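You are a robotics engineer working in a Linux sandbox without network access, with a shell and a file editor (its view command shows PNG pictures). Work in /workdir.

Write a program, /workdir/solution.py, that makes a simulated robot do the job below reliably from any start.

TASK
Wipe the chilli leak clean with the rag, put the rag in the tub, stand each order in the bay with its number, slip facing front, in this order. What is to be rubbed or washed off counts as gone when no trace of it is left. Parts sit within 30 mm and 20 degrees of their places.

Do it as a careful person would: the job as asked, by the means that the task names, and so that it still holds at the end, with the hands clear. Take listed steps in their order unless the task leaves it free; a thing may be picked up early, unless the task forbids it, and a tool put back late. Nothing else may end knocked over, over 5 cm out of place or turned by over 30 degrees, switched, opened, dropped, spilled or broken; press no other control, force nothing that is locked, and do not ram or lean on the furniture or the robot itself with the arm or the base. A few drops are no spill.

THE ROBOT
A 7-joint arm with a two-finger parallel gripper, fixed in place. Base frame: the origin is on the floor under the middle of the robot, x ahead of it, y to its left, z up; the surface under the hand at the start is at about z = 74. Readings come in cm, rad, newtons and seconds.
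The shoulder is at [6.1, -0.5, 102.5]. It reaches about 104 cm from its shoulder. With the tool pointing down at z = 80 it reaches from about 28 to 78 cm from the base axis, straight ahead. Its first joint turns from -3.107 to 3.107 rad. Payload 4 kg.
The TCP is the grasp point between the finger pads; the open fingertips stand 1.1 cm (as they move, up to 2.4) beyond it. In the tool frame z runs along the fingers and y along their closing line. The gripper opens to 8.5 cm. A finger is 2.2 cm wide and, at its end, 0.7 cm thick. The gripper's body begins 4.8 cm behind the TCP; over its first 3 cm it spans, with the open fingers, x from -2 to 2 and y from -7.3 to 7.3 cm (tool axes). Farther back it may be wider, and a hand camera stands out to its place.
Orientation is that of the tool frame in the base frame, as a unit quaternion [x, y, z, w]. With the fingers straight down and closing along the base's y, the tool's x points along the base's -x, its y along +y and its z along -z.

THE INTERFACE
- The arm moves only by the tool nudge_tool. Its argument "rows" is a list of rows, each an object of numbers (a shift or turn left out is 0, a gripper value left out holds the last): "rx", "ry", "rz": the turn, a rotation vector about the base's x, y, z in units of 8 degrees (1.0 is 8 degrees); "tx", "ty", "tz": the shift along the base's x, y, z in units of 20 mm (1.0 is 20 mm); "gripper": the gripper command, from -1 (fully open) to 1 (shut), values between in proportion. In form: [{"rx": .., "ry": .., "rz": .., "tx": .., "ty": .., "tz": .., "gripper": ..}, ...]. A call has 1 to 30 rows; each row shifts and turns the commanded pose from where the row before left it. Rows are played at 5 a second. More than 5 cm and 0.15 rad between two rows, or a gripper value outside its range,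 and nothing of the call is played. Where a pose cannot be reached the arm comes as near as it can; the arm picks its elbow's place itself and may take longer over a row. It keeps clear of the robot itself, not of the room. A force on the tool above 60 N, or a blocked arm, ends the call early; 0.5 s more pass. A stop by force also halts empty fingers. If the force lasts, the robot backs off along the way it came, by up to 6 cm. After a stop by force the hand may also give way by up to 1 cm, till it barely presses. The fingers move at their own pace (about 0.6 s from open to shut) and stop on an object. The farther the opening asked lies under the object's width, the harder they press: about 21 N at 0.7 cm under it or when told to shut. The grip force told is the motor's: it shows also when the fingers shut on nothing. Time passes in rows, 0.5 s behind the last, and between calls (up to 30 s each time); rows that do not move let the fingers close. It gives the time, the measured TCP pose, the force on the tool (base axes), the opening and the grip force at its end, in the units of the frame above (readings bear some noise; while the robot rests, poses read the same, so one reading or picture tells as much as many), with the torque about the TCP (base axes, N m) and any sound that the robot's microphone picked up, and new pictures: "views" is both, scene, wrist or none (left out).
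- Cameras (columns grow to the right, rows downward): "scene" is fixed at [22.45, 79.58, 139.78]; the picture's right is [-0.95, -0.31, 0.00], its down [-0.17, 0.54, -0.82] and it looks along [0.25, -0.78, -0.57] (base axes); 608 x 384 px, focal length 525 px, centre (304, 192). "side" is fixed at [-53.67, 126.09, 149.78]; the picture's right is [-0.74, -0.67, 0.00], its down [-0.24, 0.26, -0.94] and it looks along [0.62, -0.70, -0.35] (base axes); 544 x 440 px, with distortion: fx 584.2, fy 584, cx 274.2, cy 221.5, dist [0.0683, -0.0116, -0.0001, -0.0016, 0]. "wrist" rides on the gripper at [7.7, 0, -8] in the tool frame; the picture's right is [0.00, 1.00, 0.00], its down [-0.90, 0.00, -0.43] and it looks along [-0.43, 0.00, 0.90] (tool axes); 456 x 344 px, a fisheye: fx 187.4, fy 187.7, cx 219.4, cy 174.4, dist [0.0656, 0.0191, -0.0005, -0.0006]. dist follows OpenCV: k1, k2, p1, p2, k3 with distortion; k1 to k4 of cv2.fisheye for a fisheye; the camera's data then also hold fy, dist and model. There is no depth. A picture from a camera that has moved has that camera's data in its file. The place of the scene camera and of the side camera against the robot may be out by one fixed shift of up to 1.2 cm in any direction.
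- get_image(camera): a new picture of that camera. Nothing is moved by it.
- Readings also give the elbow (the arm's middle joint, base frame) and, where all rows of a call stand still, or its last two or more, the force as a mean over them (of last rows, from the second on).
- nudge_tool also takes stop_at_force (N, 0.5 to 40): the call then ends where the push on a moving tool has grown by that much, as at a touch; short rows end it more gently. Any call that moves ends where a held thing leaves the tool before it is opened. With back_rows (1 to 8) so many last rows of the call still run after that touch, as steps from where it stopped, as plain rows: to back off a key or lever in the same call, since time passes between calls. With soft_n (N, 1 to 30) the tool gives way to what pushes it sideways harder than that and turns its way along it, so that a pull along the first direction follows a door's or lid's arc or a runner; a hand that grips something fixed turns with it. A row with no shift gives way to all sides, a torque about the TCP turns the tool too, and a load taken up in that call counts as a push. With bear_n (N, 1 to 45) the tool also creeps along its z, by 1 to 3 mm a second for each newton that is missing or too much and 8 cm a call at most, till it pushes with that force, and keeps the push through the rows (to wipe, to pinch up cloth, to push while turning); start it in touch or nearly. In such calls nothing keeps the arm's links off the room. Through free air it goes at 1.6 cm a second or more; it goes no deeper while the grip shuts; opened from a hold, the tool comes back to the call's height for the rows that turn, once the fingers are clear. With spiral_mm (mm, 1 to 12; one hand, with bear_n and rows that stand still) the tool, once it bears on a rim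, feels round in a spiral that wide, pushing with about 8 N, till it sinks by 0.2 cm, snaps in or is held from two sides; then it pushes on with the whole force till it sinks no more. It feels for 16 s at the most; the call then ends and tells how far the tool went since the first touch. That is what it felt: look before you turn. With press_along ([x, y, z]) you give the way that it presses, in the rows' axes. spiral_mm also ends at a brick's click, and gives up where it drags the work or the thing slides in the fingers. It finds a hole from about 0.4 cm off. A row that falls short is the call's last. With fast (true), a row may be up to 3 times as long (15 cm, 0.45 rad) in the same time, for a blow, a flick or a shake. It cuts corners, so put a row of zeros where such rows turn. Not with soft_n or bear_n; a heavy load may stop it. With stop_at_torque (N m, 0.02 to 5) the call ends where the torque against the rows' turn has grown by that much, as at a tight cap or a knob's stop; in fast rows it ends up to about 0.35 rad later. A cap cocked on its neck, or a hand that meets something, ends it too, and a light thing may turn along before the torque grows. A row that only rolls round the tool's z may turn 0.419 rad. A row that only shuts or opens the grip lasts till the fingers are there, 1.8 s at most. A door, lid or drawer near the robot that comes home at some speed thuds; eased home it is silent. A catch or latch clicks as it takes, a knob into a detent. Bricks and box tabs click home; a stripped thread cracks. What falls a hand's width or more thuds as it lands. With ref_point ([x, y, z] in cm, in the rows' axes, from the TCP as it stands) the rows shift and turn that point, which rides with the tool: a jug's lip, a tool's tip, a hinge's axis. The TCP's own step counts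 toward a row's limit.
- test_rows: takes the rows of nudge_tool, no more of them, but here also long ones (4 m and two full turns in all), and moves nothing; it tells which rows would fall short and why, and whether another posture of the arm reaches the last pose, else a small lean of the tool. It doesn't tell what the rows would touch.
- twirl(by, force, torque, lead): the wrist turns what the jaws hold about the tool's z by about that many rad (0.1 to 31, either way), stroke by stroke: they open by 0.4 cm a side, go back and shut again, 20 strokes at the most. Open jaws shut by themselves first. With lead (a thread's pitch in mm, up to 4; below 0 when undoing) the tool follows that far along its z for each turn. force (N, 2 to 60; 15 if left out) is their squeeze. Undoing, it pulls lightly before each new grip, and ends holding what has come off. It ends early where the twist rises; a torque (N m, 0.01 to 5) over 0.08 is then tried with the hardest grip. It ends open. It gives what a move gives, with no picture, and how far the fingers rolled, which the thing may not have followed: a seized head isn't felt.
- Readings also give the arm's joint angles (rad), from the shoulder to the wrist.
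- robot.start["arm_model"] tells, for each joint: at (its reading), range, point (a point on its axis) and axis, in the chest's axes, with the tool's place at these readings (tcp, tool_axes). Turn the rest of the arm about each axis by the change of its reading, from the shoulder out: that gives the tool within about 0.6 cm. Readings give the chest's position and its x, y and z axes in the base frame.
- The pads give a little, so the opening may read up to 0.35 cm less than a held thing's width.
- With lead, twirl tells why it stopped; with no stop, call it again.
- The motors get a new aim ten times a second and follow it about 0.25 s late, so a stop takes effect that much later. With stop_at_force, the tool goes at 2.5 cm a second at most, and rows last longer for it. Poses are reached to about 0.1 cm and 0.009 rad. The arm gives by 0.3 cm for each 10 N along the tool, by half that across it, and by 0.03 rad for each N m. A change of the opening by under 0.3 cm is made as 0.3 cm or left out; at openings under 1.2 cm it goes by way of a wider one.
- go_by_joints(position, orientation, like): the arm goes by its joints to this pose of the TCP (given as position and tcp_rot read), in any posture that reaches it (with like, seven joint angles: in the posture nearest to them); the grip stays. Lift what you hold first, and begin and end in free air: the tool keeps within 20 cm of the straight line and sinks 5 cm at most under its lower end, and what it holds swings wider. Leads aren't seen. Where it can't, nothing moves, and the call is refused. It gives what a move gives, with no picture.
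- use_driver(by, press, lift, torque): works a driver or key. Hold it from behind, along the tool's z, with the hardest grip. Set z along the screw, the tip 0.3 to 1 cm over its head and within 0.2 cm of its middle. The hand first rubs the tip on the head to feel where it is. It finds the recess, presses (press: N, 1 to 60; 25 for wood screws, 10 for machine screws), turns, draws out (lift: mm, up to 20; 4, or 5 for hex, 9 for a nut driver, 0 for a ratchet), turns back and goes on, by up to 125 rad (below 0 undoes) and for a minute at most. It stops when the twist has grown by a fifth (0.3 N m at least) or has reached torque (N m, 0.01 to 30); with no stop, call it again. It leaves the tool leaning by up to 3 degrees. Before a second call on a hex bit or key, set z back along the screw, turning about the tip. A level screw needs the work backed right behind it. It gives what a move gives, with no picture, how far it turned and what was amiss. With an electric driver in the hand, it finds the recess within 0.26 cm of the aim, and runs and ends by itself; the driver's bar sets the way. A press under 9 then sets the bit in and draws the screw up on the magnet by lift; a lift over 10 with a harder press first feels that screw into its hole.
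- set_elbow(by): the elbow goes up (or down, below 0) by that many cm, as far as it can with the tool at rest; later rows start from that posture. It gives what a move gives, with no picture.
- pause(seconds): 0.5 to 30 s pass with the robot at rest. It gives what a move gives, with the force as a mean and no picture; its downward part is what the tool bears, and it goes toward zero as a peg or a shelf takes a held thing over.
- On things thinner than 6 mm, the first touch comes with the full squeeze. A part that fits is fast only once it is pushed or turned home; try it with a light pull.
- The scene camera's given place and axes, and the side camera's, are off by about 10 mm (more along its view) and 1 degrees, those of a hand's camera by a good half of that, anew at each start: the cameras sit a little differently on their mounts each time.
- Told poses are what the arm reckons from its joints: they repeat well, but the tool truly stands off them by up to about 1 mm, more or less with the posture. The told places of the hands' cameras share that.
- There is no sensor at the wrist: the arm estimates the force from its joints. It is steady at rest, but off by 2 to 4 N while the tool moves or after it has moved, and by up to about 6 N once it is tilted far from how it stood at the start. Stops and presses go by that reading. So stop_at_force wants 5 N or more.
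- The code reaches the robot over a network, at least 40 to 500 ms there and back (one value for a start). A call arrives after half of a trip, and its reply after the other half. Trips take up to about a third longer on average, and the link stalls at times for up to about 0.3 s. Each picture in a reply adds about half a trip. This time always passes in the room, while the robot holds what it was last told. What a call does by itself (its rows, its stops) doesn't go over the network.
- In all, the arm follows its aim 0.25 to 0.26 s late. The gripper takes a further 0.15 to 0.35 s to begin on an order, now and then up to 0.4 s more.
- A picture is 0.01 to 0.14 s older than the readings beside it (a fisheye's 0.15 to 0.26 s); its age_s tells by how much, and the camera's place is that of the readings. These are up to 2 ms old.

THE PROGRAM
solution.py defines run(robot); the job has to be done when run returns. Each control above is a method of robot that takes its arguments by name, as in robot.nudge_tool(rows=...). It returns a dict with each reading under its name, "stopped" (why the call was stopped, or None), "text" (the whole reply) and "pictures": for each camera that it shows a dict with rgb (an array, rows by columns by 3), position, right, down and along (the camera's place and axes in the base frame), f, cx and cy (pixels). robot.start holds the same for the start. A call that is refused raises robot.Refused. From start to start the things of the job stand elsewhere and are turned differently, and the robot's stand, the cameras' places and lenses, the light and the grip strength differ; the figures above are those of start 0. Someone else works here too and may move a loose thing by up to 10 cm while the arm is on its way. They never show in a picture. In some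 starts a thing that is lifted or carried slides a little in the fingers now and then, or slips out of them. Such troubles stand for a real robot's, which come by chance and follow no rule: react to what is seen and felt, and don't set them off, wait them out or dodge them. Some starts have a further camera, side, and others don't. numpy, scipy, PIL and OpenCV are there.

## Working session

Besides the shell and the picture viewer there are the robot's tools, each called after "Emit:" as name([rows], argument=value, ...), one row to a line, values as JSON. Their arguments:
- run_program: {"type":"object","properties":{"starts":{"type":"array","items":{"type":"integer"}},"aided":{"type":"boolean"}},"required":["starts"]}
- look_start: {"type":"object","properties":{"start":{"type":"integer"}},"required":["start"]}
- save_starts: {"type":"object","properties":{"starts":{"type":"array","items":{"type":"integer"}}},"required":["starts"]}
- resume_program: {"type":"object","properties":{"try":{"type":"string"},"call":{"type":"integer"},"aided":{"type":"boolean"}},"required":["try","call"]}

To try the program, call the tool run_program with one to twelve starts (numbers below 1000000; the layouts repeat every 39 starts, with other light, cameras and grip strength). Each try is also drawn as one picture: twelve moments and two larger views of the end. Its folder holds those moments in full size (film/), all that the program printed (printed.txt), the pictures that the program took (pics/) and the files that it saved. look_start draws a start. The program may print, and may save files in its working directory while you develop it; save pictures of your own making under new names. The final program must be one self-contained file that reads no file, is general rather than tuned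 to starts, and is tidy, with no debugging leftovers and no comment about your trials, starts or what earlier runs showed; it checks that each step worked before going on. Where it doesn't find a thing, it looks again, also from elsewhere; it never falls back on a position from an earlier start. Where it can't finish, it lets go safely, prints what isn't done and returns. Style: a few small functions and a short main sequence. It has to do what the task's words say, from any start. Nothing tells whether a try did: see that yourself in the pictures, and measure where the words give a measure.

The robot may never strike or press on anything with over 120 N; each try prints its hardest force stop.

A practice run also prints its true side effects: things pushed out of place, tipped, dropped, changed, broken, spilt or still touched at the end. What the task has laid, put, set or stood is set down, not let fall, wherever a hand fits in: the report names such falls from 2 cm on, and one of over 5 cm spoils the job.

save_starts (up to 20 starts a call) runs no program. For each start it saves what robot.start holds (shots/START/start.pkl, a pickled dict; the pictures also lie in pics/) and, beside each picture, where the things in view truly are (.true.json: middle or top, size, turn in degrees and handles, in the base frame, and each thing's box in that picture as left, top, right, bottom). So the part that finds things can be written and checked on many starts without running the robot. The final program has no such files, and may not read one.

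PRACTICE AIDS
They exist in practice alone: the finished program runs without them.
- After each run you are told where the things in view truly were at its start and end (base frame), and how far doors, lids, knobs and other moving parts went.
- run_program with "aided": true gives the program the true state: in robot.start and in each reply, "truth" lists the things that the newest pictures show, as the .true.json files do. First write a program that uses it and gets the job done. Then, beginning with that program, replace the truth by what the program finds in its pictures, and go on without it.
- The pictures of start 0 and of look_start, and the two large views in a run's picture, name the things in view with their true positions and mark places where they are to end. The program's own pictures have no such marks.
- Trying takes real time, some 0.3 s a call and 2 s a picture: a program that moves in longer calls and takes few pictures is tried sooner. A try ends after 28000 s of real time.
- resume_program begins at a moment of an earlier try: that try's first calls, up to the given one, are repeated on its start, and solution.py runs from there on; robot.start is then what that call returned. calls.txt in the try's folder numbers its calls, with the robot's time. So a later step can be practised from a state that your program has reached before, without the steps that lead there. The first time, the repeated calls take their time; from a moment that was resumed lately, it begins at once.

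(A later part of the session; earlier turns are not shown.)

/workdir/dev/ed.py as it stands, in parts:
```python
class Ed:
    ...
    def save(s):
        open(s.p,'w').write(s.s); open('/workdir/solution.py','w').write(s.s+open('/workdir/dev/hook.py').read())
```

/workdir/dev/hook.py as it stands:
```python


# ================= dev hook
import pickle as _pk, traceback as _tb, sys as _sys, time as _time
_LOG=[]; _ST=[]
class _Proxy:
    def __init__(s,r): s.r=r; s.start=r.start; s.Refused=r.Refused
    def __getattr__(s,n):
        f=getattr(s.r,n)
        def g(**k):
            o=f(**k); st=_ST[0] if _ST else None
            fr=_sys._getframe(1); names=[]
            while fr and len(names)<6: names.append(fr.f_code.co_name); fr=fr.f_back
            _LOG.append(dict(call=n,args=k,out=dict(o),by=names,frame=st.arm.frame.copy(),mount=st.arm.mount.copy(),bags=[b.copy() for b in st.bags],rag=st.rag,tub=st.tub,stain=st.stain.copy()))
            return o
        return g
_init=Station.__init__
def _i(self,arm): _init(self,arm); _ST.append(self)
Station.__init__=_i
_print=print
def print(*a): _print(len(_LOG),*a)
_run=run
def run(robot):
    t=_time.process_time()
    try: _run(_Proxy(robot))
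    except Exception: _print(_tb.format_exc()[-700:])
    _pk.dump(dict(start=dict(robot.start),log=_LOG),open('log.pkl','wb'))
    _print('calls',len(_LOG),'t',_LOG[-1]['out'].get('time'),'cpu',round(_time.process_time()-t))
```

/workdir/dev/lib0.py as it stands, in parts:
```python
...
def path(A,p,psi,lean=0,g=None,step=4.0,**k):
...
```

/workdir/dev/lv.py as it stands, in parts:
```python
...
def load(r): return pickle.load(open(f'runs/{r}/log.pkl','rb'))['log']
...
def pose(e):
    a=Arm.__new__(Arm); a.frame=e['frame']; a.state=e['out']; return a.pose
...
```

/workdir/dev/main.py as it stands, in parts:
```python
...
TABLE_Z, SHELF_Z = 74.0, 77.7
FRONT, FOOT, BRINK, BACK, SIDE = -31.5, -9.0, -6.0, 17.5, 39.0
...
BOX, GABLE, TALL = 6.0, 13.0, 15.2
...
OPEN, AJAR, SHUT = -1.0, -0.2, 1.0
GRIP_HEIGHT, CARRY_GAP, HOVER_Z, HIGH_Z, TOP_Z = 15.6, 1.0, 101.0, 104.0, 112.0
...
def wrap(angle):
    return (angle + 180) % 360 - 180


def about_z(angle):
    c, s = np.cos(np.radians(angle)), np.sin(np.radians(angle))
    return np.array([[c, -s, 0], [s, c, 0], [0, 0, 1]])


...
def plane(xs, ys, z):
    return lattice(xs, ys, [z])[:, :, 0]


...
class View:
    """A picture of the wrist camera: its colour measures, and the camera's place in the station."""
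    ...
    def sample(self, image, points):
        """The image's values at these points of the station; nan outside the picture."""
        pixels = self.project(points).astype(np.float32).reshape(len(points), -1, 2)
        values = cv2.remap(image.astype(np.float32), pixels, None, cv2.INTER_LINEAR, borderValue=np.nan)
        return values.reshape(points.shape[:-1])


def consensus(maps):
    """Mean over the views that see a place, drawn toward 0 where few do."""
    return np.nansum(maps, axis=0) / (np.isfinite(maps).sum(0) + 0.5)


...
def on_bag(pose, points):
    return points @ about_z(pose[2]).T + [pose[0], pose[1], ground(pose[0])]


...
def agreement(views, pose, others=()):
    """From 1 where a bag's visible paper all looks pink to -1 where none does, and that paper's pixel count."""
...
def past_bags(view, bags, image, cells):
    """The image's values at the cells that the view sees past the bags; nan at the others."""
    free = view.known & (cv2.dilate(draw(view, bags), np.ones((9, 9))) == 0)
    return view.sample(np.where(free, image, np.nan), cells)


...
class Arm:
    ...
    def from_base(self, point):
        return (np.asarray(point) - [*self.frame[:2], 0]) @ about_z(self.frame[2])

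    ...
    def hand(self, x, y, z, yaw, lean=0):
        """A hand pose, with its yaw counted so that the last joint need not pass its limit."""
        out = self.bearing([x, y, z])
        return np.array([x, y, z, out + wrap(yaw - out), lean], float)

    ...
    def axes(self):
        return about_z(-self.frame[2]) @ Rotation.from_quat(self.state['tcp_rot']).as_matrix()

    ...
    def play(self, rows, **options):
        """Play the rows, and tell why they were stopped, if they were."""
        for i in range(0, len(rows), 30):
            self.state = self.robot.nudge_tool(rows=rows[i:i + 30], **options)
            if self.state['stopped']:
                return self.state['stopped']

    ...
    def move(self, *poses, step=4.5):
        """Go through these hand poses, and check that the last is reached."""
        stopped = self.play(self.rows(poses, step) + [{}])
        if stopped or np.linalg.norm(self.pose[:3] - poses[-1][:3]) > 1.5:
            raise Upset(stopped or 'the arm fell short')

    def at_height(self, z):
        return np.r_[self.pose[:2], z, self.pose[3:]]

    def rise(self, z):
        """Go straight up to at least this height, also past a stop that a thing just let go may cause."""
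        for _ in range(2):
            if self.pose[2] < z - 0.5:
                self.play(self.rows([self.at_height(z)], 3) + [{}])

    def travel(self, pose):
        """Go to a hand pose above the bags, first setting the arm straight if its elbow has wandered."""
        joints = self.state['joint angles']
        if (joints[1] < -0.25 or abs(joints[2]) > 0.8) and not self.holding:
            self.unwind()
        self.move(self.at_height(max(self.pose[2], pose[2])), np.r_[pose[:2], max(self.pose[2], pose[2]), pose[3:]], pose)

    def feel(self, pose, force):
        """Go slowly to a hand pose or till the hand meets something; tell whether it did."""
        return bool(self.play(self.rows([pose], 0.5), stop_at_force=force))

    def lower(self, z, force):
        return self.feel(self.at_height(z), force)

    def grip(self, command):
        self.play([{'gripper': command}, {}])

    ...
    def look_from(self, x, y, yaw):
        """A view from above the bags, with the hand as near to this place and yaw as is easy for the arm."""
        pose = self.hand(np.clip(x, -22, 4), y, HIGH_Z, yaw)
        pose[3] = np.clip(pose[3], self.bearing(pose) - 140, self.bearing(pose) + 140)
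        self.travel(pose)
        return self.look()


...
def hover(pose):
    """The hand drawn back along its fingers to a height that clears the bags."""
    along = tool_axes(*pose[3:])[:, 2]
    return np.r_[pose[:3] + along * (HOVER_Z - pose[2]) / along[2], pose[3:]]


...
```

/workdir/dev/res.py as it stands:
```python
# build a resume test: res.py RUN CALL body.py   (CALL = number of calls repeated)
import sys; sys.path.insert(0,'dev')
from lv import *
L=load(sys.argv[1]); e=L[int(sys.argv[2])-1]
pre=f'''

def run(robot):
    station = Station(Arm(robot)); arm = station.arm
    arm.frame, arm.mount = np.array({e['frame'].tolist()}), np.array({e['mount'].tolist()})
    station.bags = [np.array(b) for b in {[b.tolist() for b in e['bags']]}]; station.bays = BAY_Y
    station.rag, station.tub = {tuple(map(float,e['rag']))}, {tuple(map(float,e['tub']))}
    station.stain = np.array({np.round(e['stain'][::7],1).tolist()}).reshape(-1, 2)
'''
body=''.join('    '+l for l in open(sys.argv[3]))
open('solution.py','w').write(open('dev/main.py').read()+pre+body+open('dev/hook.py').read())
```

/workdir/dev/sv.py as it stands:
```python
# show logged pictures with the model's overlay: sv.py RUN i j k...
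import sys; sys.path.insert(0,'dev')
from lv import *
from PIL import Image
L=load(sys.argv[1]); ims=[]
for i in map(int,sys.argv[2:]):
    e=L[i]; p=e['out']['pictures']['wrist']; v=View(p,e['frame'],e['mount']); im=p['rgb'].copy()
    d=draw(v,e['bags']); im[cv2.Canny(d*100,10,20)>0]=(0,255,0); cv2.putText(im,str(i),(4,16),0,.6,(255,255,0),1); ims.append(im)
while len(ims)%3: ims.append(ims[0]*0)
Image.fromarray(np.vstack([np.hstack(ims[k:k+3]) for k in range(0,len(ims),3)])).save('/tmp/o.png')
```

```bash
cd /workdir; python dev/ev.py 018 | cut -c1-420; python dev/lv.py 018_start342 52 66 | cut -c1-220; python dev/sv.py 018_start342 58 65 67 69 71 73; python - <<'EOF'
import sys; sys.path.insert(0,'dev')
from lv import *
L=load('018_start342'); e=L[60]; p=pose(L[59])[:3]
for r in e['args']['rows']:
    p=p+np.array([r.get(k,0) for k in('tx','ty','tz')])*2@about_z(e['frame'][2]); print(p,round(r.get('rz',0)*8),end=' | ')
print(L[59]['bags'])
EOF
```

```text
018_start37 rubs 2 rag [0.3 0.3]
018_start39 rubs 2 rag [0.1 0.7]
018_start140 rubs 2 rag [0.8 0.7]
018_start241 rubs 2 rag [0.1 0.5]
018_start342 rubs 0 rag [-0.2 44. ] 60:15~[-21.7  -2.6 -10.7 -16. ] 60:in row 9: the held thing left the tool; the commande
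018_start443 rubs 2 rag [0.3 0.5]
018_start544 rubs 2 rag [0.5 0.4]
018_start645 rubs 2 rag [0.3 0. ]
018_start746 rubs 2 rag [0.3 0.5]
018_start847 rubs 2 rag [0.3 0.1]
018_start948 rubs 2 rag [-0.5  0.2] 92:rag~[-0.2  0.5  0.   0. ] 93:15 in hand[-0.   3.3  0.8] w0.46
018_start1049 rubs 2 rag [0.3 0.1]
52 grip<carry_bag<park_bag<make_room 2 [ -2.1  19.7 104.  -90.2   0.2] q 0.7 0.6 0.5 1.1 -0.3 1.5 -1.9 w 5.07 F [ 0 -1  0]  
53 move<travel<look_from<carry_bag 29 [-22.1   8.6 104.   90.3  -0. ] q 0.4 0.0 -0.0 1.9 0.0 1.3 1.1 w 5.07 F [1 0 0]  
55 move<travel<carry_bag<park_bag 8 [ -0.4  14.2 101.   99.1   0.1] q 0.4 0.6 0.0 1.2 -0.0 1.4 1.4 w 5.07 F [1 0 0]  
57 feel<carry_bag<park_bag<make_room 16 [-0.4 14.2 93.3 99.4 -0.1] q 0.4 0.6 0.0 1.4 -0.0 1.2 1.4 w 5.07 F [1 1 1]  
58 grip<carry_bag<park_bag<make_room 2 [-0.4 14.2 93.3 99.4 -0.2] q 0.4 0.6 0.0 1.4 -0.0 1.2 1.4 w 0.78 F [1 1 1]   15[-0.4 13.8 86.8  9.9]
59 move<carry_bag<park_bag<make_room 3 [-0.5 14.2 94.3 99.4 -0.2] q 0.4 0.6 0.0 1.3 -0.0 1.2 1.4 w 0.78 F [ 1  0 -3]   15[-0.4 13.8 87.8  9.9]
60 move<carry_bag<park_bag<make_room 16 [-13.3   9.1  91.9  91.6   0.1] q 0.4 0.3 0.0 1.9 -0.0 0.9 1.3 w 0.0 F [2 0 1] in row 9: the held thing left the too  rag[-19.5  22.   75.2  89.9] 15[-22.1  11.2  77.1  -6.1]
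61 grip<let_go<<module> 2 [-13.3   9.   91.9  91.6   0.2] q 0.4 0.3 0.0 1.9 -0.0 0.9 1.3 w 5.07 F [2 0 0]  
62 rise<let_go<<module> 6 [-13.3   9.1 104.   91.6   0.2] q 0.4 0.2 0.0 1.6 -0.0 1.3 1.2 w 5.07 F [0 0 0]  
63 rise<unwind<look_over<survey 3 [-13.3   9.  108.   91.6   0. ] q 0.4 0.2 0.0 1.5 -0.0 1.4 1.2 w 5.07 F [1 0 0]  
64 unwind<look_over<survey<<module> 0 [-14.   -0.  112.   79.4   0. ] q 0.1 0.1 -0.1 1.5 0.0 1.5 1.2 w 5.07 F [ 1  1 -1]  
66 move<travel<look_from<look_over<su 30 [-18.9  25.  104.  -95.9   0.1] q 0.8 0.3 0.0 1.5 -0.0 1.3 -2.4 w 5.07 F [0 1 0]  
[-0.8 12.  94.3] 0 | [-2.1 10.1 94.3] -3 | [-4.   9.1 94.3] -1 | [-6.   9.  94.3] 0 | [-8.   9.  94.3] 0 | [-10.    9.   94.3] 0 | [-12.    9.   94.3] -1 | [-13.    9.   92.4] -2 | [-14.    9.   90.6] -2 | [-16.    9.   90.6] 0 | [-18.    9.   90.6] 0 | [-20.    9.   90.6] 0 | [-22.    9.   90.6] 0 | [-23.5   8.7  90.6] 0 | [-25.    8.5  90.6] 0 | [-25.    8.5  90.6] 0 | [array([-17.,  -3.,   0.]), array([ -0.1, -22.4,  81.3]), array([  -0.7,   26.7, -133.7]), array([-25.,  -3.,   0.]), array([-0.5, 14.2,  9.4])]Traceback (most recent call last):
  File "/workdir/dev/sv.py", line 7, in <module>
    e=L[i]; p=e['out']['pictures']['wrist']; v=View(p,e['frame'],e['mount']); im=p['rgb'].copy()
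              ~~~~~~~~~~~~~~~~~~~~^^^^^^^^^
KeyError: 'wrist'
```

View /workdir/runs/018_start342/film.png

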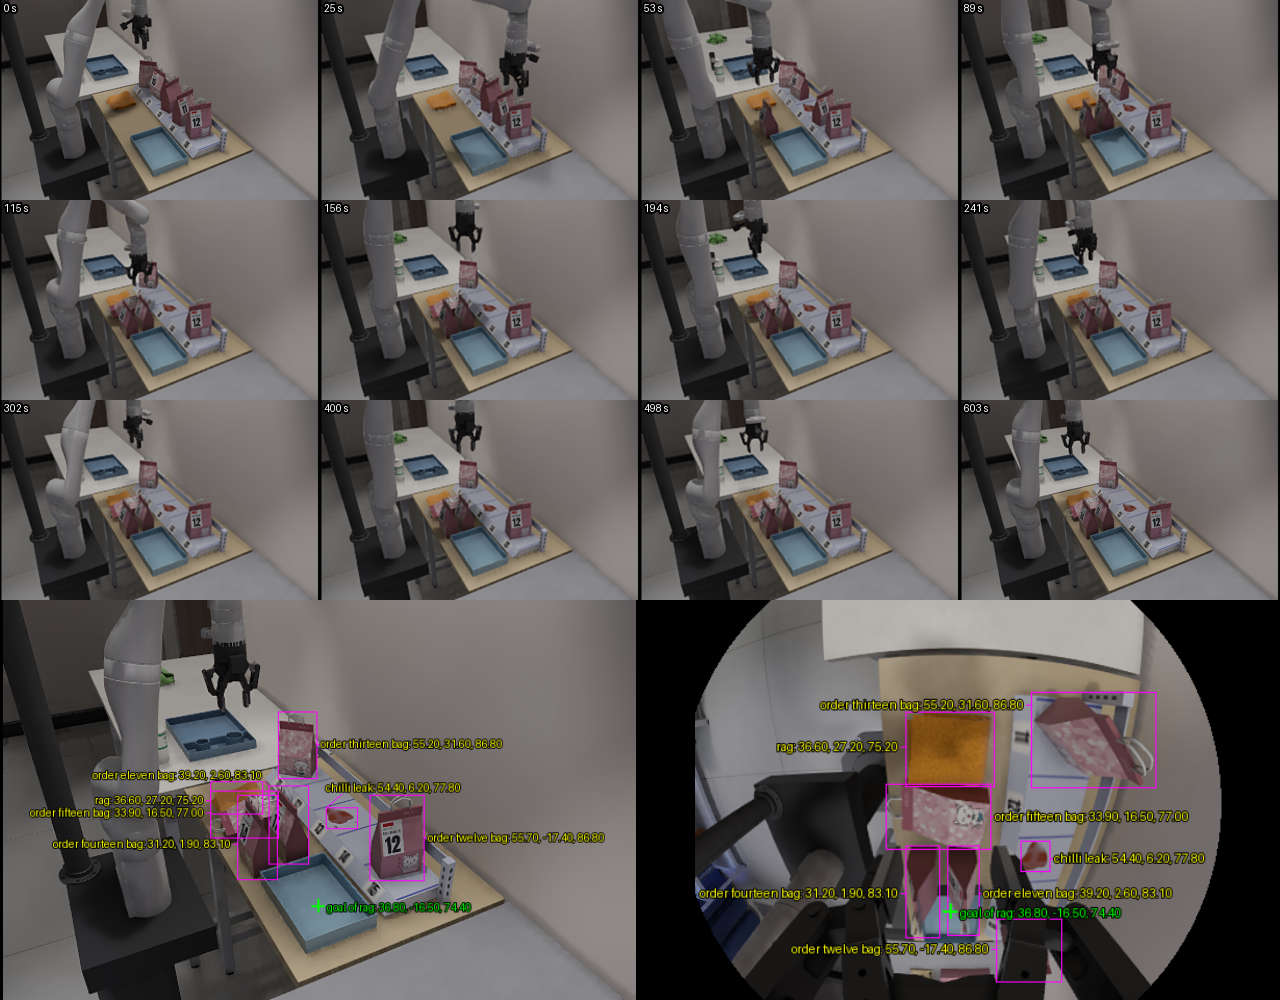

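```bash
cd /workdir; python - <<'EOF'
import sys; sys.path.insert(0,'dev')
from lv import *
from PIL import Image
L=load('018_start342'); ids=[i for i,e in enumerate(L) if e['call']=='get_image' and 60<i<84]; print(ids,[pose(L[i-1]) for i in ids])
ims=[L[i]['out']['pictures']['wrist']['rgb'] for i in ids]
a=[cv2.resize(im[0:260,60:400],None,fx=1.25,fy=1.25) for im in (ims[1],ims[2],ims[3],ims[5],ims[-2],ims[-1])]
Image.fromarray(np.vstack([np.hstack(a[:3]),np.hstack(a[3:])])).save('/tmp/o.png')
print([t for t in L[ids[2]]['out']['truth'] if 'fifteen' in t['name']], L[82]['bags'],L[82]['frame'])
EOF
ls runs/015_start19 runs/016_start19; cat runs/016_start19/printed.txt | tail -20; ls dev
```

```text
[65, 67, 69, 71, 73, 75, 77, 79, 82] [array([-14. ,  -0. , 112. ,  79.4,   0. ]), array([-18.9,  25. , 104. , -95.9,   0.1]), array([ -19. ,    6.9,  104.1, -115.1,    0.1]), array([ -19. ,  -11. ,  103.9, -115. ,   -0.2]), array([ -8. , -26. , 104. ,  -0.2,  -0.2]), array([ -8. ,  -9. , 104. ,   0.2,   0.2]), array([ -8. ,   9. , 104. ,   0.2,   0. ]), array([ -8. ,  26. , 104. ,   0. ,   0.2]), array([-19. ,  22. , 104. ,  89.7,  -0.2])]
[{'name': 'order fifteen bag', 'centre': [33.9, 16.5, 77.0], 'size': [9.6, 5.6, 18.1], 'yaw': -96.0, 'tilt': 94, 'foot_top_z': [73.2, 80.9]}] [array([-17.2,  -2.5,   2. ]), array([ -0.1, -22.5,  81.4]), array([  -0.7,   26.7, -133.8]), array([-25.3,  -3.1,   0.8]), array([ -19.9,    9.8, -103.1])] [56.2  4.9 -0. ]
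runs/015_start19:
calls.txt
film
film.png
log.pkl
pics
printed.txt
solution.py

runs/016_start19:
calls.txt
film
film.png
log.pkl
pics
printed.txt
solution.py
2 lying [-21.2   4.2  76.8] -88.0 90 [-8.10e+00  4.00e+00  1.04e+02  8.99e+01 -1.00e-01] 8.51 [-0. -0. -1.]
8 pinched [-21.2   4.2  76.8] -88.0 91 [-28.7   3.9  78.2   2.   -0.1] 3.18 [-1. -1. -0.]
11 30 [-21.4   4.5  80.4] -86.0 74 [-28.6   3.9  84.    1.9  -0.5] 3.18 [-1. -1. -3.]
14 55 [-18.6   4.5  85. ] -86.0 68 [-25.7   3.9  89.2   2.    0.3] 3.18 [-1. -1. -3.]
17 80 [-12.    4.5  87.5] -86.0 66 [-19.    3.9  92.    1.9   0.3] 3.18 [-2. -0. -3.]
20 99 [-7.1  4.4 86.7] -86.0 57 [-13.3   3.9  92.3   2.2   0. ] 3.15 [ 1. -2. -2.]
24 end [-15.1   4.2  77.6] -86.0 109 [-13.4   3.9 104.    1.9  -0.2] 6.81 [-0.  0. -2.]
calls 24 t None cpu 0
a.png
art.txt
b.png
bags.pkl
band.py
calib.pkl
ck.py
clean.py
clean2.py
core1.py
data.py
ed.py
ev.py
geo.py
glyphs.npy
hook.py
lib0.py
lv.py
main.py
main_v1.py
main_v2.py
mock.py
mont.py
p_bags.py
p_read.py
p_station.py
p_view.py
prep.py
res.py
rf.py
showlog.py
surv.py
sv.py
t1.py
t10.py
t2.py
t3.py
t4.py
t5.py
t6.py
t7.py
t8.py
t9.py
tr.py
tr2.py
```

View /tmp/o.png

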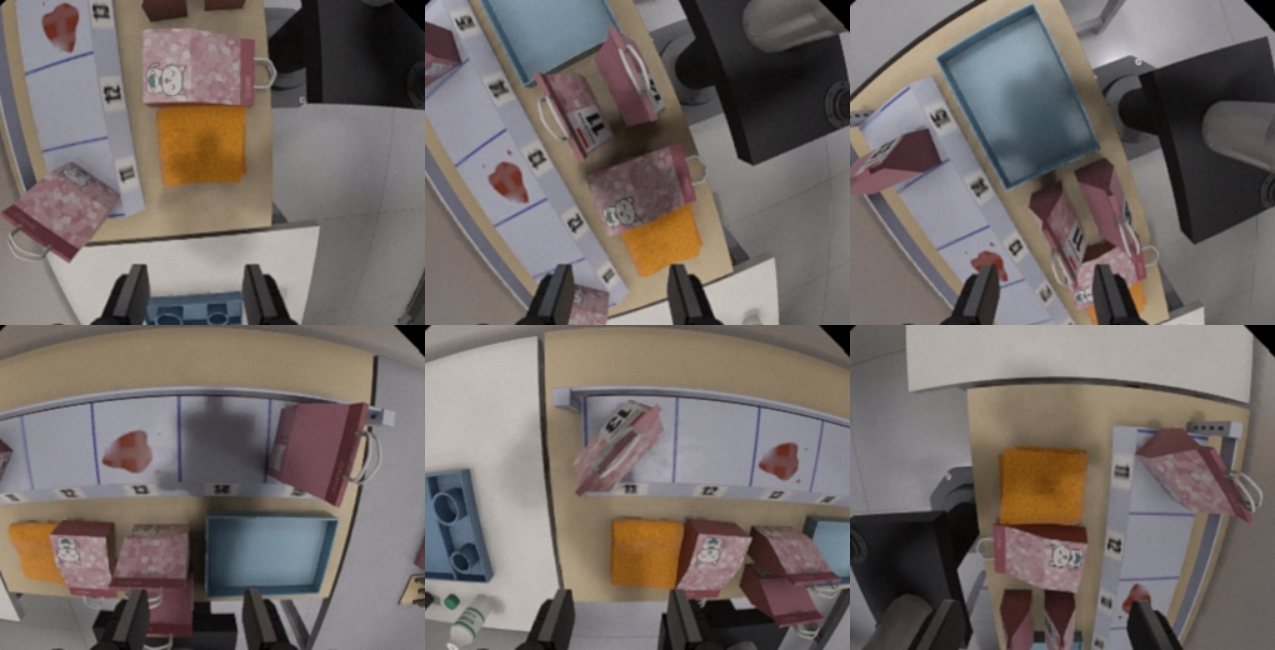

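```bash
cd /workdir; cat > /tmp/body.py <<'EOF'
def show(tag):
    r = robot.get_image(camera='wrist'); robot.get_image(camera='scene')
    for t in r['truth']:
        if 'fifteen' in t['name']: print(tag, arm.from_base(t['centre']).round(1), t['yaw'], t.get('tilt'), arm.pose.round(1), arm.state['grip_width'], arm.state['finger_force'], np.round(arm.state['contact_force']))
c = np.array([-22.3, 11.6, 77.0]); head = 174; d = about_z(head)[:, 0]
bar = c + 8.85 * d
arm.grip(1 - 2.6 / 4.25)
arm.travel(arm.hand(bar[0], bar[1], HIGH_Z, head - 90)); show('above')
arm.move(arm.at_height(86)); show('near')
print(arm.lower(77.6, 6)); show('down')
arm.grip(SHUT); show('shut')
edge = c - 9.05 * d; edge[2] = TABLE_Z
z0 = arm.pose[2]
for a in (15, 30, 45, 60, 75, 90):
    s, k = np.sin(np.radians(a)), np.cos(np.radians(a))
    p = edge + d * (17.9 * k - 2.8 * s) + [0, 0, 17.9 * s + 2.8 * k + 1.2]
    arm.move(np.r_[p, arm.pose[3:]], step=1); show(a)
arm.grip(AJAR); arm.rise(HIGH_Z); show('end')
EOF
python dev/res.py 018_start342 63 /tmp/body.py; sed -n 60,65p runs/018_start342/calls.txt | cut -c1-150
```

```text
60 111.0 s nudge_tool
61 113.2 s nudge_tool
62 114.9 s nudge_tool
63 116.8 s nudge_tool
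64 118.0 s nudge_tool
65 119.7 s go_by_joints
```

Emit:
resume_program(try="018_start342", call=63, aided=true)

```text
start 342: the program ran to its end; ended at 148 s after 35 calls; force stops 0; side effects: none; picture: runs/019_start342/film.png
truly, at the start (base frame, cm): rag middle [37.0, 27.1, 75.2], its own corners [[32.5, 33.6, 74.3], [32.0, 32.5, 74.9], [29.8, 32.0, 74.3], [31.2, 33.1, 75.8]], 31% lying open; chilli leak middle [54.4, 6.2, 77.8], turned -90.0 degrees; tub top [36.8, -16.5, 74.4], turned -90.0 degrees; order eleven bag middle [55.5, -6.0, 86.8], turned 15.0 degrees; order twelve bag middle [55.7, -17.4, 86.8], turned -9.0 degrees; order thirteen bag middle [55.2, 31.6, 86.8], turned 137.0 degrees; order fourteen bag middle [55.7, 6.0, 86.8], turned -159.0 degrees; order fifteen bag middle [55.6, 19.0, 86.8], turned -83.0 degrees
truly, at the end (base frame, cm): rag middle [36.4, 28.9, 75.2], its own corners [[32.2, 35.4, 74.3], [31.8, 34.5, 74.8], [29.5, 34.3, 74.3], [30.8, 35.3, 75.8]], 31% lying open; chilli leak middle [54.4, 6.2, 77.8], turned -90.0 degrees; tub top [36.8, -16.5, 74.4], turned -90.0 degrees; order eleven bag middle [39.2, 2.6, 83.1], turned -90.0 degrees; order twelve bag middle [55.7, -17.4, 86.8], turned -9.0 degrees; order thirteen bag middle [55.2, 31.6, 86.8], turned 137.0 degrees; order fourteen bag middle [31.2, 1.9, 83.1], turned -90.0 degrees; order fifteen bag middle [52.3, 15.7, 80.5], turned -90.0 degrees; tub middle [36.8, -16.5, 75.8], turned -90.0 degrees
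4 above [-22.2  11.3  77. ] -96.0 94 [-3.11e+01  1.26e+01  1.04e+02  8.43e+01 -1.00e-01] 2.55 0.1 [2. 0. 0.]
7 near [-22.2  11.3  77. ] -96.0 94 [-31.1  12.5  86.1  84.3  -0.1] 2.55 0.3 [0. 1. 0.]
8 False
10 down [-22.2  11.3  77. ] -96.0 94 [-31.1  12.5  77.6  84.3  -0.1] 2.55 0.0 [ 0. -1.  1.]
13 shut [-22.5  12.   76.9] -92.0 94 [-31.1  12.5  77.6  84.1  -0.1] 0.89 27.8 [-0.  0.  2.]
16 15 [-21.3  12.1  80.9] -91.0 88 [-29.9  12.4  82.5  83.9   0.1] 0.81 28.3 [ 1.  1. -3.]
19 30 [-18.7  11.9  85.1] -91.0 88 [-27.3  12.2  86.6  83.9   0.2] 0.81 27.6 [ 1.  0. -3.]
22 45 [-15.3  11.4  88.4] -91.0 88 [-23.9  11.7  89.8  84.1  -0.2] 0.81 27.5 [ 1.  1. -2.]
25 60 [-11.2  11.1  90.5] -91.0 88 [-19.8  11.4  92.   84.    0. ] 0.85 28.4 [ 0.  0. -3.]
28 75 [-6.6 10.6 91.7] -91.0 88 [-15.2  10.9  93.2  84.   -0. ] 0.85 27.3 [ 1.  0. -2.]
31 90 [-1.9 10.1 91.5] -91.0 88 [-10.5  10.4  93.1  84.   -0. ] 0.85 27.6 [-0.  0. -0.]
35 end [-3.8 10.5 80.5] -90.0 90 [-10.5  10.4 104.   84.1  -0.2] 5.07 0.0 [1. 1. 1.]
calls 35 t None cpu 0
```

```bash
cd /workdir; python dev/lv.py 018_start443 22 27 | cut -c1-200; python - <<'EOF'
import pickle
s=pickle.load(open('/workdir/shots/0/start.pkl','rb')); print([j['range'] for j in s['arm_model']['joints']] if 'joints' in s['arm_model'] else s['arm_model'])
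EOF
cat > /tmp/body.py <<'EOF'
def show(tag):
    r = robot.get_image(camera='wrist')
    for t in r['truth']:
        if 'fourteen' in t['name']:
            c = arm.from_base(t['centre']); print(tag, c.round(1).tolist(), t['yaw'], t.get('tilt'), arm.state['grip_width']); return c, t['yaw'], t.get('tilt') or 0
arm.move(arm.hand(-2, 0, 94.3, 90), arm.hand(-2, 0, 94.3, 0), step=2)
for x in (-5.5, -6.5, -8, -9.5, -11, -12.5):
    arm.move(arm.hand(x, 0, 94.3, 0), step=2)
    arm.grip(AJAR); arm.play([{}] * 4); arm.rise(HIGH_Z)
    c, yaw, tilt = show(x)
    arm.look_from(-12, -17, 90); arm.look_from(-8, 9, 0)
    if tilt > 50: break
    s, k = np.sin(np.radians(tilt)), np.cos(np.radians(tilt))
    g = arm.hand(c[0] - 6.5 * s, c[1], c[2] + 6.5 * k, wrap(yaw), tilt)
    arm.travel(hover(g)); arm.feel(g, 8); arm.grip(SHUT)
    arm.move(arm.at_height(95.5), step=1); arm.move(arm.hand(-10, 0, 95.5, 0), step=2); show('  held')
EOF
python dev/res.py 018_start443 26 /tmp/body.py
```

```text
23 feel<carry_bag<park_bag<make_room 16 [ 0.5 -0.8 93.3 87.6  0. ] q 0.3 0.8 0.3 1.0 -0.2 1.4 1.5 w 5.13 F [ 1 -1  0]  
24 grip<carry_bag<park_bag<make_room 2 [ 0.5 -0.8 93.2 87.2  0. ] q 0.3 0.8 0.3 1.0 -0.2 1.4 1.5 w 0.73 F [2 0 0]  
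25 move<carry_bag<park_bag<make_room 3 [ 0.5 -1.  94.3 87.2  0. ] q 0.3 0.8 0.3 1.0 -0.2 1.4 1.5 w 0.73 F [ 1  0 -1]   14[ 0.5 -1.3 87.9 -3. ]
26 move<carry_bag<park_bag<make_room 15 [-25.1  -3.5  90.6  90.2   0.1] q 0.4 0.3 0.3 2.0 -0.1 0.8 1.5 w 0.73 F [ 1  0 -2]   14[-25.1  -3.8  84.1  -0. ]
27 feel<lower<carry_bag<park_bag 3 [-25.1  -3.4  89.5  90.2   0.1] q 0.4 0.3 0.3 2.0 -0.1 0.8 1.5 w 0.73 F [ 1  0 -3] in row 3: the force on the tool chang  14[-25.1  -3.8  83.1  -0. ]
{'at': [0.23003, 0.40265, 0.84073, 1.50727, -0.30247, 1.36642, -2.51031], 'range': [[-3.05433, 3.05433], [-2.19911, 2.19911], [-3.05433, 3.05433], [0.03491, 2.53073], [-3.05433, 3.05433], [-2.04204, 2.04204], [-3.05433, 3.05433]], 'point': [[6.0, 0.0, -12.84], [6.12, -0.52, 0.0], [14.29, 0.74, 19.36], [22.65, 3.13, 38.52], [39.45, -8.42, 34.12], [47.82, -14.53, 31.98], [47.84, -14.53, 15.23]], 'axis': [[0.0, 0.0, 1.0], [-0.2281, 0.9736, 0.0], [-0.3815, -0.0894, -0.92], [0.5153, 0.8057, -0.292], [-0.7901, 0.5787, 0.2024], [0.5908, 0.8068, -0.0003], [-0.0003, 0.0005, 1.0]], 'slides': [False, False, False, False, False, False, False], 'tcp': [47.84, -14.54, 1.03], 'tool_axes': [[-1.0, 0.0008, -0.0003], [0.0008, 1.0, -0.0005], [0.0003, -0.0005, -1.0]]}
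```

Emit:
resume_program(try="018_start443", call=26, aided=true)

```text
start 443: the program ran to its end; ended at 92 s after 25 calls; force stops 0; side effects: none; picture: runs/020_start443/film.png
truly, at the start (base frame, cm): rag middle [47.0, 32.1, 75.2], its own corners [[42.5, 38.6, 74.3], [42.0, 37.5, 74.9], [39.8, 37.0, 74.3], [41.2, 38.1, 75.8]], 31% lying open; chilli leak middle [64.4, 11.2, 77.8], turned -90.0 degrees; tub top [46.8, -11.5, 74.4], turned -90.0 degrees; order eleven bag middle [65.6, -6.6, 86.8], turned -84.0 degrees; order twelve bag middle [66.5, -19.0, 86.8], turned -82.0 degrees; order thirteen bag middle [66.7, 34.3, 86.8], turned -90.0 degrees; order fourteen bag middle [66.5, 9.1, 86.8], turned -94.0 degrees; order fifteen bag middle [65.2, 22.5, 86.8], turned -88.0 degrees
truly, at the end (base frame, cm): rag middle [47.0, 32.1, 75.2], its own corners [[42.5, 38.6, 74.3], [42.0, 37.5, 74.9], [39.8, 37.0, 74.3], [41.2, 38.1, 75.8]], 31% lying open; chilli leak middle [64.4, 11.2, 77.8], turned -90.0 degrees; tub top [46.8, -11.5, 74.4], turned -90.0 degrees; order eleven bag middle [65.6, -6.6, 86.8], turned -84.0 degrees; order twelve bag middle [66.5, -19.0, 86.8], turned -82.0 degrees; order thirteen bag middle [66.7, 34.3, 86.8], turned -90.0 degrees; order fourteen bag middle [46.3, 10.1, 78.8], turned 53.0 degrees; order fifteen bag middle [65.2, 22.5, 86.8], turned -88.0 degrees; tub middle [46.8, -11.5, 75.8], turned -90.0 degrees
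6 -5.5 [-5.7, 0.1, 86.8] -180.0 0 5.16
16   held [-10.0, 0.0, 88.9] 0.0 1 0.73
21 -6.5 [-20.0, -0.1, 78.8] 53.0 90 5.05
calls 25 t None cpu 0
```

```bash
cd /workdir; cat > /tmp/body.py <<'EOF'
def show(tag):
    r = robot.get_image(camera='wrist')
    for t in r['truth']:
        if 'fifteen' in t['name']: print(tag, arm.from_base(t['centre']).round(1).tolist(), t['yaw'], t.get('tilt'), arm.pose.round(1).tolist(), arm.state['grip_width'], arm.state['finger_force'], np.round(arm.state['joint angles'], 1).tolist())
c = np.array([-22.3, 11.6, 77.0]); head = 174; d = about_z(head)[:, 0]
p = c + 7.55 * d
arm.grip(-0.5)
arm.travel(arm.hand(p[0], p[1], HIGH_Z, head - 180))
arm.move(arm.at_height(84))
print(arm.lower(77.2, 6))
arm.grip(SHUT); show('shut')
for a in (0, 15, 30, 45, 60):
    t = np.radians(a + 24)
    q = p - d * a / 30
    arm.move(arm.hand(q[0], q[1], TABLE_Z + 16.6 * np.sin(t) + 2.8 * np.cos(t) + 0.3, head - 180, -a), step=1); show(a)
arm.grip(-0.5); show('open'); arm.move(np.r_[arm.pose[:3] - 4 * arm.axes[:, 2] + [0, 0, 4], arm.pose[3:]], step=1); arm.move(np.r_[arm.pose[:2], HIGH_Z, arm.pose[3], 0]); show('end')
EOF
python dev/res.py 018_start342 63 /tmp/body.py
```

```text
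(no output)
```

Emit:
resume_program(try="018_start342", call=63, aided=true)

```text
start 342: the program ran to its end; ended at 146 s after 21 calls; force stops 0; side effects: none; picture: runs/021_start342/film.png
truly, at the start (base frame, cm): rag middle [37.0, 27.1, 75.2], its own corners [[32.5, 33.6, 74.3], [32.0, 32.5, 74.9], [29.8, 32.0, 74.3], [31.2, 33.1, 75.8]], 31% lying open; chilli leak middle [54.4, 6.2, 77.8], turned -90.0 degrees; tub top [36.8, -16.5, 74.4], turned -90.0 degrees; order eleven bag middle [55.5, -6.0, 86.8], turned 15.0 degrees; order twelve bag middle [55.7, -17.4, 86.8], turned -9.0 degrees; order thirteen bag middle [55.2, 31.6, 86.8], turned 137.0 degrees; order fourteen bag middle [55.7, 6.0, 86.8], turned -159.0 degrees; order fifteen bag middle [55.6, 19.0, 86.8], turned -83.0 degrees
truly, at the end (base frame, cm): rag middle [36.2, 28.7, 75.2], its own corners [[32.3, 35.4, 74.3], [31.8, 34.4, 74.8], [29.5, 34.4, 74.3], [30.9, 35.3, 75.8]], 30% lying open; chilli leak middle [54.4, 6.2, 77.8], turned -90.0 degrees; tub top [36.8, -16.5, 74.4], turned -90.0 degrees; order eleven bag middle [39.2, 2.6, 83.1], turned -90.0 degrees; order twelve bag middle [55.7, -17.4, 86.8], turned -9.0 degrees; order thirteen bag middle [55.2, 31.6, 86.8], turned 137.0 degrees; order fourteen bag middle [31.2, 1.9, 83.1], turned -90.0 degrees; order fifteen bag middle [34.5, 17.5, 83.1], turned -90.0 degrees; tub middle [36.8, -16.5, 75.8], turned -90.0 degrees
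4 False
6 shut [-22.1, 11.4, 76.9] -98.0 95 [-29.8, 12.5, 77.3, -6.0, 0.2] 3.37 23.1 [0.7, 0.5, -0.0, 2.4, 0.0, 0.2, -0.9]
8 0 [-22.5, 11.9, 79.8] -93.0 70 [-29.9, 12.4, 83.6, -6.3, -0.1] 3.29 25.7 [0.7, 0.3, -0.0, 2.4, 0.0, 0.5, -0.8]
10 15 [-23.1, 12.1, 81.4] -93.0 56 [-29.3, 12.3, 86.9, -5.9, -15.1] 3.29 25.4 [0.4, 0.4, -0.1, 2.1, -0.2, 0.9, -0.5]
12 30 [-24.2, 12.2, 82.7] -93.0 41 [-28.8, 12.3, 89.5, -5.7, -29.9] 3.29 25.2 [0.3, 0.5, -0.1, 1.9, -0.2, 1.2, -0.4]
14 45 [-25.0, 12.2, 83.3] -94.0 31 [-28.2, 12.2, 90.8, -6.2, -44.7] 3.29 25.7 [0.2, 0.6, -0.2, 1.8, -0.2, 1.4, -0.4]
16 60 [-25.6, 12.3, 83.5] -94.0 25 [-27.8, 12.2, 91.2, -5.9, -60.0] 3.29 25.9 [0.2, 0.8, -0.2, 1.6, -0.3, 1.7, -0.3]
18 open [-21.6, 12.3, 83.1] -90.0 0 [-27.8, 12.2, 91.0, -6.0, -60.5] 6.4 0.1 [0.2, 0.8, -0.2, 1.6, -0.3, 1.7, -0.3]
21 end [-21.6, 12.3, 83.1] -90.0 0 [-24.4, 11.8, 104.0, -6.1, 0.1] 6.4 0.0 [0.4, 0.0, -0.2, 1.9, 0.0, 1.3, -0.7]
calls 21 t None cpu 0
```

```bash
cd /workdir; python dev/lv.py 018_start948 88 97 | cut -c1-210;  python dev/lv.py 018_start948 231 238 | cut -c1-210; python dev/lv.py 018_start948 260 268 | cut -c1-210; python - <<'EOF'
import sys,glob; sys.path.insert(0,'dev')
from lv import *
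L=load('018_start948'); print([i for i in range(255,270) if L[i]['call']=='get_image'], L[267]['tub'],L[267]['rag'],L[20]['tub'])
def surveys(L):
    ids=[i for i,e in enumerate(L) if e['call']=='get_image' and 'look_over' in e['by']]
    return [ids[k:k+8] for k in range(0,len(ids),8)]
for run in ['018_start342','018_start948','018_start645','018_start1049','017_start32','018_start37']:
    L=load(run)
    for s in surveys(L)[:5]:
        if s[-1]+1>=len(L): continue
        n=L[s[-1]+1]; V=[View(L[i]['out']['pictures']['wrist'],n['frame'],n['mount']) for i in s]; B=n['bags']
        fold=lambda b: consensus([v.sample(v.redness,on_bag(b,plane([0],np.arange(-4,4.1),TALL-.8))).clip(0,.5) for v in V]).mean()
        print(run,s[0],' '.join('%.2f/%.2f'%(agreement(V,b,B[:i]+B[i+1:])[0],fold(b)) for i,b in enumerate(B)))
EOF
python dev/sv.py 018_start948 96 237 267
```

```text
89 feel<carry_bag<park_bag<make_room 16 [ 0.7 13.9 93.3 93.  -0. ] q -0.1 0.8 -0.6 1.2 0.4 1.3 1.2 w 5.17 F [1 0 0]  
90 grip<carry_bag<park_bag<make_room 2 [ 0.7 13.9 93.3 93.  -0. ] q -0.1 0.8 -0.6 1.2 0.4 1.3 1.2 w 0.76 F [1 0 0]   15[ 0.7 14.1 86.8  3. ]
91 move<carry_bag<park_bag<make_room 3 [ 0.8 14.  94.4 92.6  0.1] q -0.1 0.8 -0.6 1.2 0.4 1.3 1.2 w 0.76 F [ 2  1 -2]   15[ 0.7 14.1 87.8  3. ]
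92 move<carry_bag<park_bag<make_room 16 [-25.1   8.4  90.5  89.9  -0. ] q -0.5 0.3 -0.7 2.1 0.2 0.8 1.2 w 0.46 F [-1  0 -2]   rag[-19.3  22.8  75.2  90. ] 15[-25.   11.8  83.1  -0. ]
93 feel<lower<carry_bag<park_bag 3 [-25.    8.5  90.4  89.8  -0. ] q -0.5 0.3 -0.7 2.1 0.2 0.8 1.2 w 0.46 F [0 0 1] in row 2: the force on the tool chang 
94 grip<carry_bag<park_bag<make_room 2 [-25.1   8.4  90.4  89.9   0. ] q -0.5 0.3 -0.7 2.2 0.2 0.8 1.2 w 5.13 F [-1 -1  1]  
95 move<carry_bag<park_bag<make_room 7 [-25.    8.5 101.   89.9   0.1] q -0.6 0.1 -0.8 1.9 0.1 1.2 1.4 w 5.13 F [ 1 -1 -1]  
97 grip<let_go<<module> 2 [-25.    8.5 101.   89.9   0.2] q -0.6 0.1 -0.8 1.9 0.1 1.2 1.4 w 5.13 F [ 1 -1 -1]  
231 grip<carry_bag<sort_bags 2 [-17.3  -3.4  89.5  92.9   0. ] q -0.6 0.4 -0.5 1.9 0.3 0.9 1.6 w 0.65 F [-1  1  1]   11[-17.3  -3.6  83.1   2.9]
232 move<carry_bag<sort_bags 3 [-17.2  -3.4  90.6  92.4  -0.1] q -0.6 0.4 -0.5 1.9 0.2 0.9 1.6 w 0.91 F [-2  0  0]   11[-17.2  -3.   83.8   2.9]
233 move<carry_bag<sort_bags 22 [-0.  25.  94.3 90.1  0.3] q 0.1 0.8 -0.4 1.1 0.3 1.3 1.0 w 0.84 F [0 2 0]   11[ 0.  25.5 87.5 -0.1]
234 feel<lower<carry_bag<sort_bags 3 [-0.  25.  93.9 90.1  0. ] q 0.1 0.8 -0.4 1.1 0.3 1.3 1.0 w 0.8 F [1 0 1] in row 3: the force on the tool chang  11[-0.1 25.4 87.1 -0.1]
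235 grip<carry_bag<sort_bags 2 [-0.  25.  93.9 90.1  0. ] q 0.1 0.8 -0.4 1.1 0.3 1.3 1.0 w 5.13 F [1 0 0]   11[-0.1 25.8 86.8 -0.1]
236 move<carry_bag<sort_bags 5 [ -0.   24.9 101.   90.1   0. ] q 0.2 0.7 -0.4 0.9 0.3 1.5 1.1 w 5.09 F [ 0  0 -1]  
238 grip<let_go<<module> 2 [ -0.   24.9 101.   90.1   0. ] q 0.2 0.7 -0.4 0.9 0.3 1.5 1.1 w 5.09 F [ 0  0 -1]  
260 move<travel<take_rag<stow_rag 4 [ -20.   -21.5  104.  -101.9    0. ] q -0.3 0.3 0.5 1.5 -0.2 1.3 -1.0 w 8.47 F [0 0 1]  
261 move<take_rag<stow_rag 6 [ -20.1  -21.5   83.  -101.9    0.2] q -0.4 0.6 0.4 1.8 -0.3 0.8 -0.8 w 8.47 F [ 1  2 -1]  
262 feel<lower<take_rag<stow_rag 19 [ -19.9  -21.5   76.6 -102.     0.2] q -0.4 0.7 0.3 1.9 -0.4 0.6 -0.8 w 8.51 F [0 2 2] in row 16: the force on the tool chan 
263 knead<take_rag<stow_rag 15 [ -19.5  -21.8   77.6 -101.8    0.5] q -0.4 0.7 0.3 1.9 -0.4 0.6 -0.8 w 2.55 F [ 4 -2 12]  
264 move<take_rag<stow_rag 8 [ -20.   -21.6   82.9 -101.9    0.4] q -0.4 0.6 0.4 1.8 -0.3 0.8 -0.8 w 1.98 F [-1  2  0]   rag[-19.9 -21.2  81.1  90. ]
265 move<take_rag<stow_rag 9 [ -20.1  -21.5  103.9 -101.9    0.2] q -0.3 0.3 0.5 1.5 -0.2 1.3 -1.0 w 1.98 F [-1 -2  1]   rag[-20.  -21.1 102.2  90. ]
266 move<travel<look_from<stow_rag 6 [-19.2  -8.7 104.  -90.3   0.2] q -0.0 0.2 0.4 1.7 -0.1 1.3 -1.1 w 1.86 F [1 0 0]   rag[-19.2  -8.3 102.2  90. ]
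268 move<travel<lay_rag<let_go 6 [ -20.   -21.6  104.  -105.     0.1] q -0.3 0.3 0.5 1.5 -0.2 1.3 -1.0 w 1.86 F [0 0 2]   rag[-19.9 -21.2 102.2  90. ]
[256, 259, 267] (-19.25, -25.75, 90.0, 7.25, 7.75) (-20.023639678955078, -21.535099029541016, 164.47589111328125, 5.205673694610596, 6.570657253265381) (-19.25, -21.5, 180.0, 7.75, 11.5)
018_start342 3 0.81/0.37 0.87/0.31 0.74/0.38 0.86/0.38 0.72/0.30
018_start342 65 0.82/0.28 0.87/0.29 0.71/0.35 0.82/0.18 0.58/0.14
018_start342 86 0.83/0.29 0.86/0.34 0.70/0.35 0.85/0.23 0.58/0.12
018_start342 112 0.81/0.29 0.86/0.29 0.71/0.38 0.81/0.17 0.58/0.14
018_start342 134 0.83/0.29 0.85/0.33 0.70/0.35 0.86/0.23 0.58/0.13
018_start948 3 0.77/0.38 0.81/0.24 0.68/0.32 0.87/0.37 0.74/0.32
018_start948 35 0.73/0.35 0.77/0.22 0.69/0.29 0.81/0.21 0.75/0.26
018_start948 101 0.81/0.29 0.80/0.24 0.70/0.31 0.83/0.24 0.75/0.23
018_start948 242 0.68/0.28 0.79/0.32 0.63/0.30 0.83/0.33 0.64/0.27
018_start645 3 0.70/0.28 0.80/0.24 0.74/0.26 0.84/0.30 0.72/0.32
018_start645 35 0.76/0.32 0.74/0.25 0.77/0.27 0.81/0.18 0.73/0.30
018_start1049 3 
018_start1049 38 0.69/0.29 0.75/0.23 0.67/0.31 0.71/0.19 0.72/0.30
017_start32 3 0.67/0.29 0.80/0.26 0.66/0.25 0.80/0.27 0.70/0.31
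017_start32 69 0.73/0.19 0.76/0.25 0.68/0.25 0.80/0.17 0.77/0.26
018_start37 3 0.65/0.28 0.77/0.27 0.70/0.24 0.81/0.28 0.73/0.30
```

View /tmp/o.png

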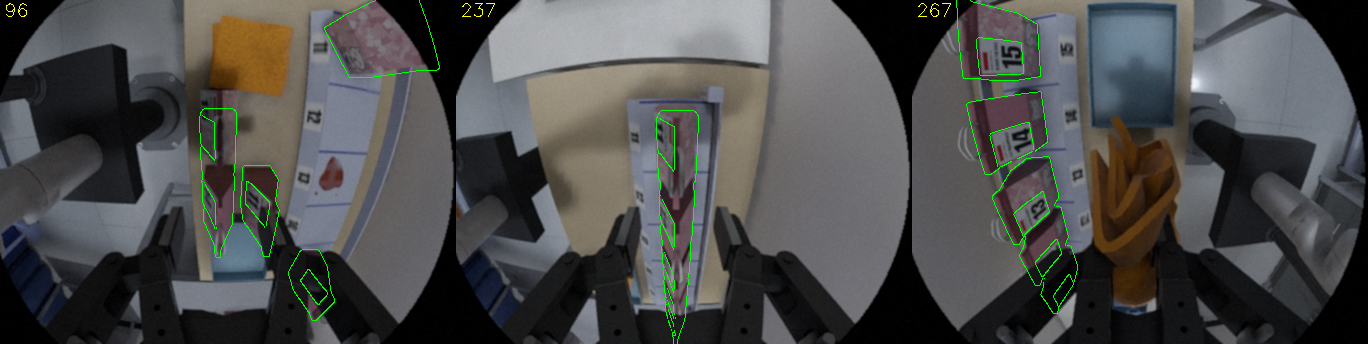

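```bash
cd /workdir; cat > dev/tb.py <<'EOF'
import sys,glob,os; sys.path.insert(0,'dev')
from lv import *
import main
def surveys(L):
    ids=[i for i,e in enumerate(L) if e['call']=='get_image' and 'look_over' in e['by']]
    return [ids[k:k+8] for k in range(0,len(ids),8)]
cells = plane(np.arange(FRONT - 4, BACK, 0.5), np.arange(-SIDE - 4, SIDE + 4, 0.5), SHELF_Z - 0.5)
if not os.path.exists('/tmp/tb.pkl'):
    out=[]
    for d in sorted(glob.glob('runs/01[478]*')):
        L=load(d[5:])
        for s in surveys(L)[:4]:
            if s[-1]+1>len(L) or len(s)<8: continue
            n=L[min(s[-1]+1,len(L)-1)]; V=[View(L[i]['out']['pictures']['wrist'],n['frame'],n['mount']) for i in s]; B=n['bags']
            if not B: continue
            out.append((d[5:],s[0],[consensus([past_bags(v,B,c(v),cells) for v in V]) for c in (teal,orange)]))
    pickle.dump(out,open('/tmp/tb.pkl','wb'))
out=pickle.load(open('/tmp/tb.pkl','rb'))
from PIL import Image
t=[]
for r,i,(a,b) in out:
    if i>100 and len(t)<48:
        im=np.uint8(np.dstack([b>.5,a>.5,a>.25])*255)[:62,:100].copy(); im=cv2.resize(im,None,fx=1.6,fy=1.6,interpolation=0); cv2.putText(im,r[9:],(115,12),0,.4,(255,255,0),1); t.append(im)
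while len(t)%8: t.append(t[0]*0)
Image.fromarray(np.vstack([np.hstack(t[k:k+8]) for k in range(0,len(t),8)])).save('/tmp/o.png')
def box(m):
    (x,y),(a,b),yaw=cv2.minAreaRect(np.float32(cells[m][:,:2])); return x,y,min(a,b)/2,max(a,b)/2
def old(m):
    p=ndimage.label(m>.5)[0]; return p==np.bincount(p.ravel())[1:].argmax()+1
def new(m):
    p=ndimage.label(m>.5)[0]; n=np.bincount(p.ravel()); n[0]=0
    return (n[p]>n.max()/8)
for f in (old,new):
    R=np.array([box(f(a)) for r,i,(a,b) in out]); print(len(R),R.min(0),R.max(0))
    R=np.array([box(f(b)) for r,i,(a,b) in out if i<20]); print(len(R),R.min(0),R.max(0))
EOF
python dev/tb.py
```

```text
79 [-19.5 -25.8   7.2   7.8] [-19.2 -21.2   8.   11.5]
29 [-19.   21.1   5.8   6. ] [-18.5  21.5   6.2   6.3]
79 [-19.5 -21.8   7.5  11. ] [-19.2 -21.2   8.   11.5]
29 [-19.   21.1   5.8   6. ] [-18.5  21.5   6.2   6.3]
```

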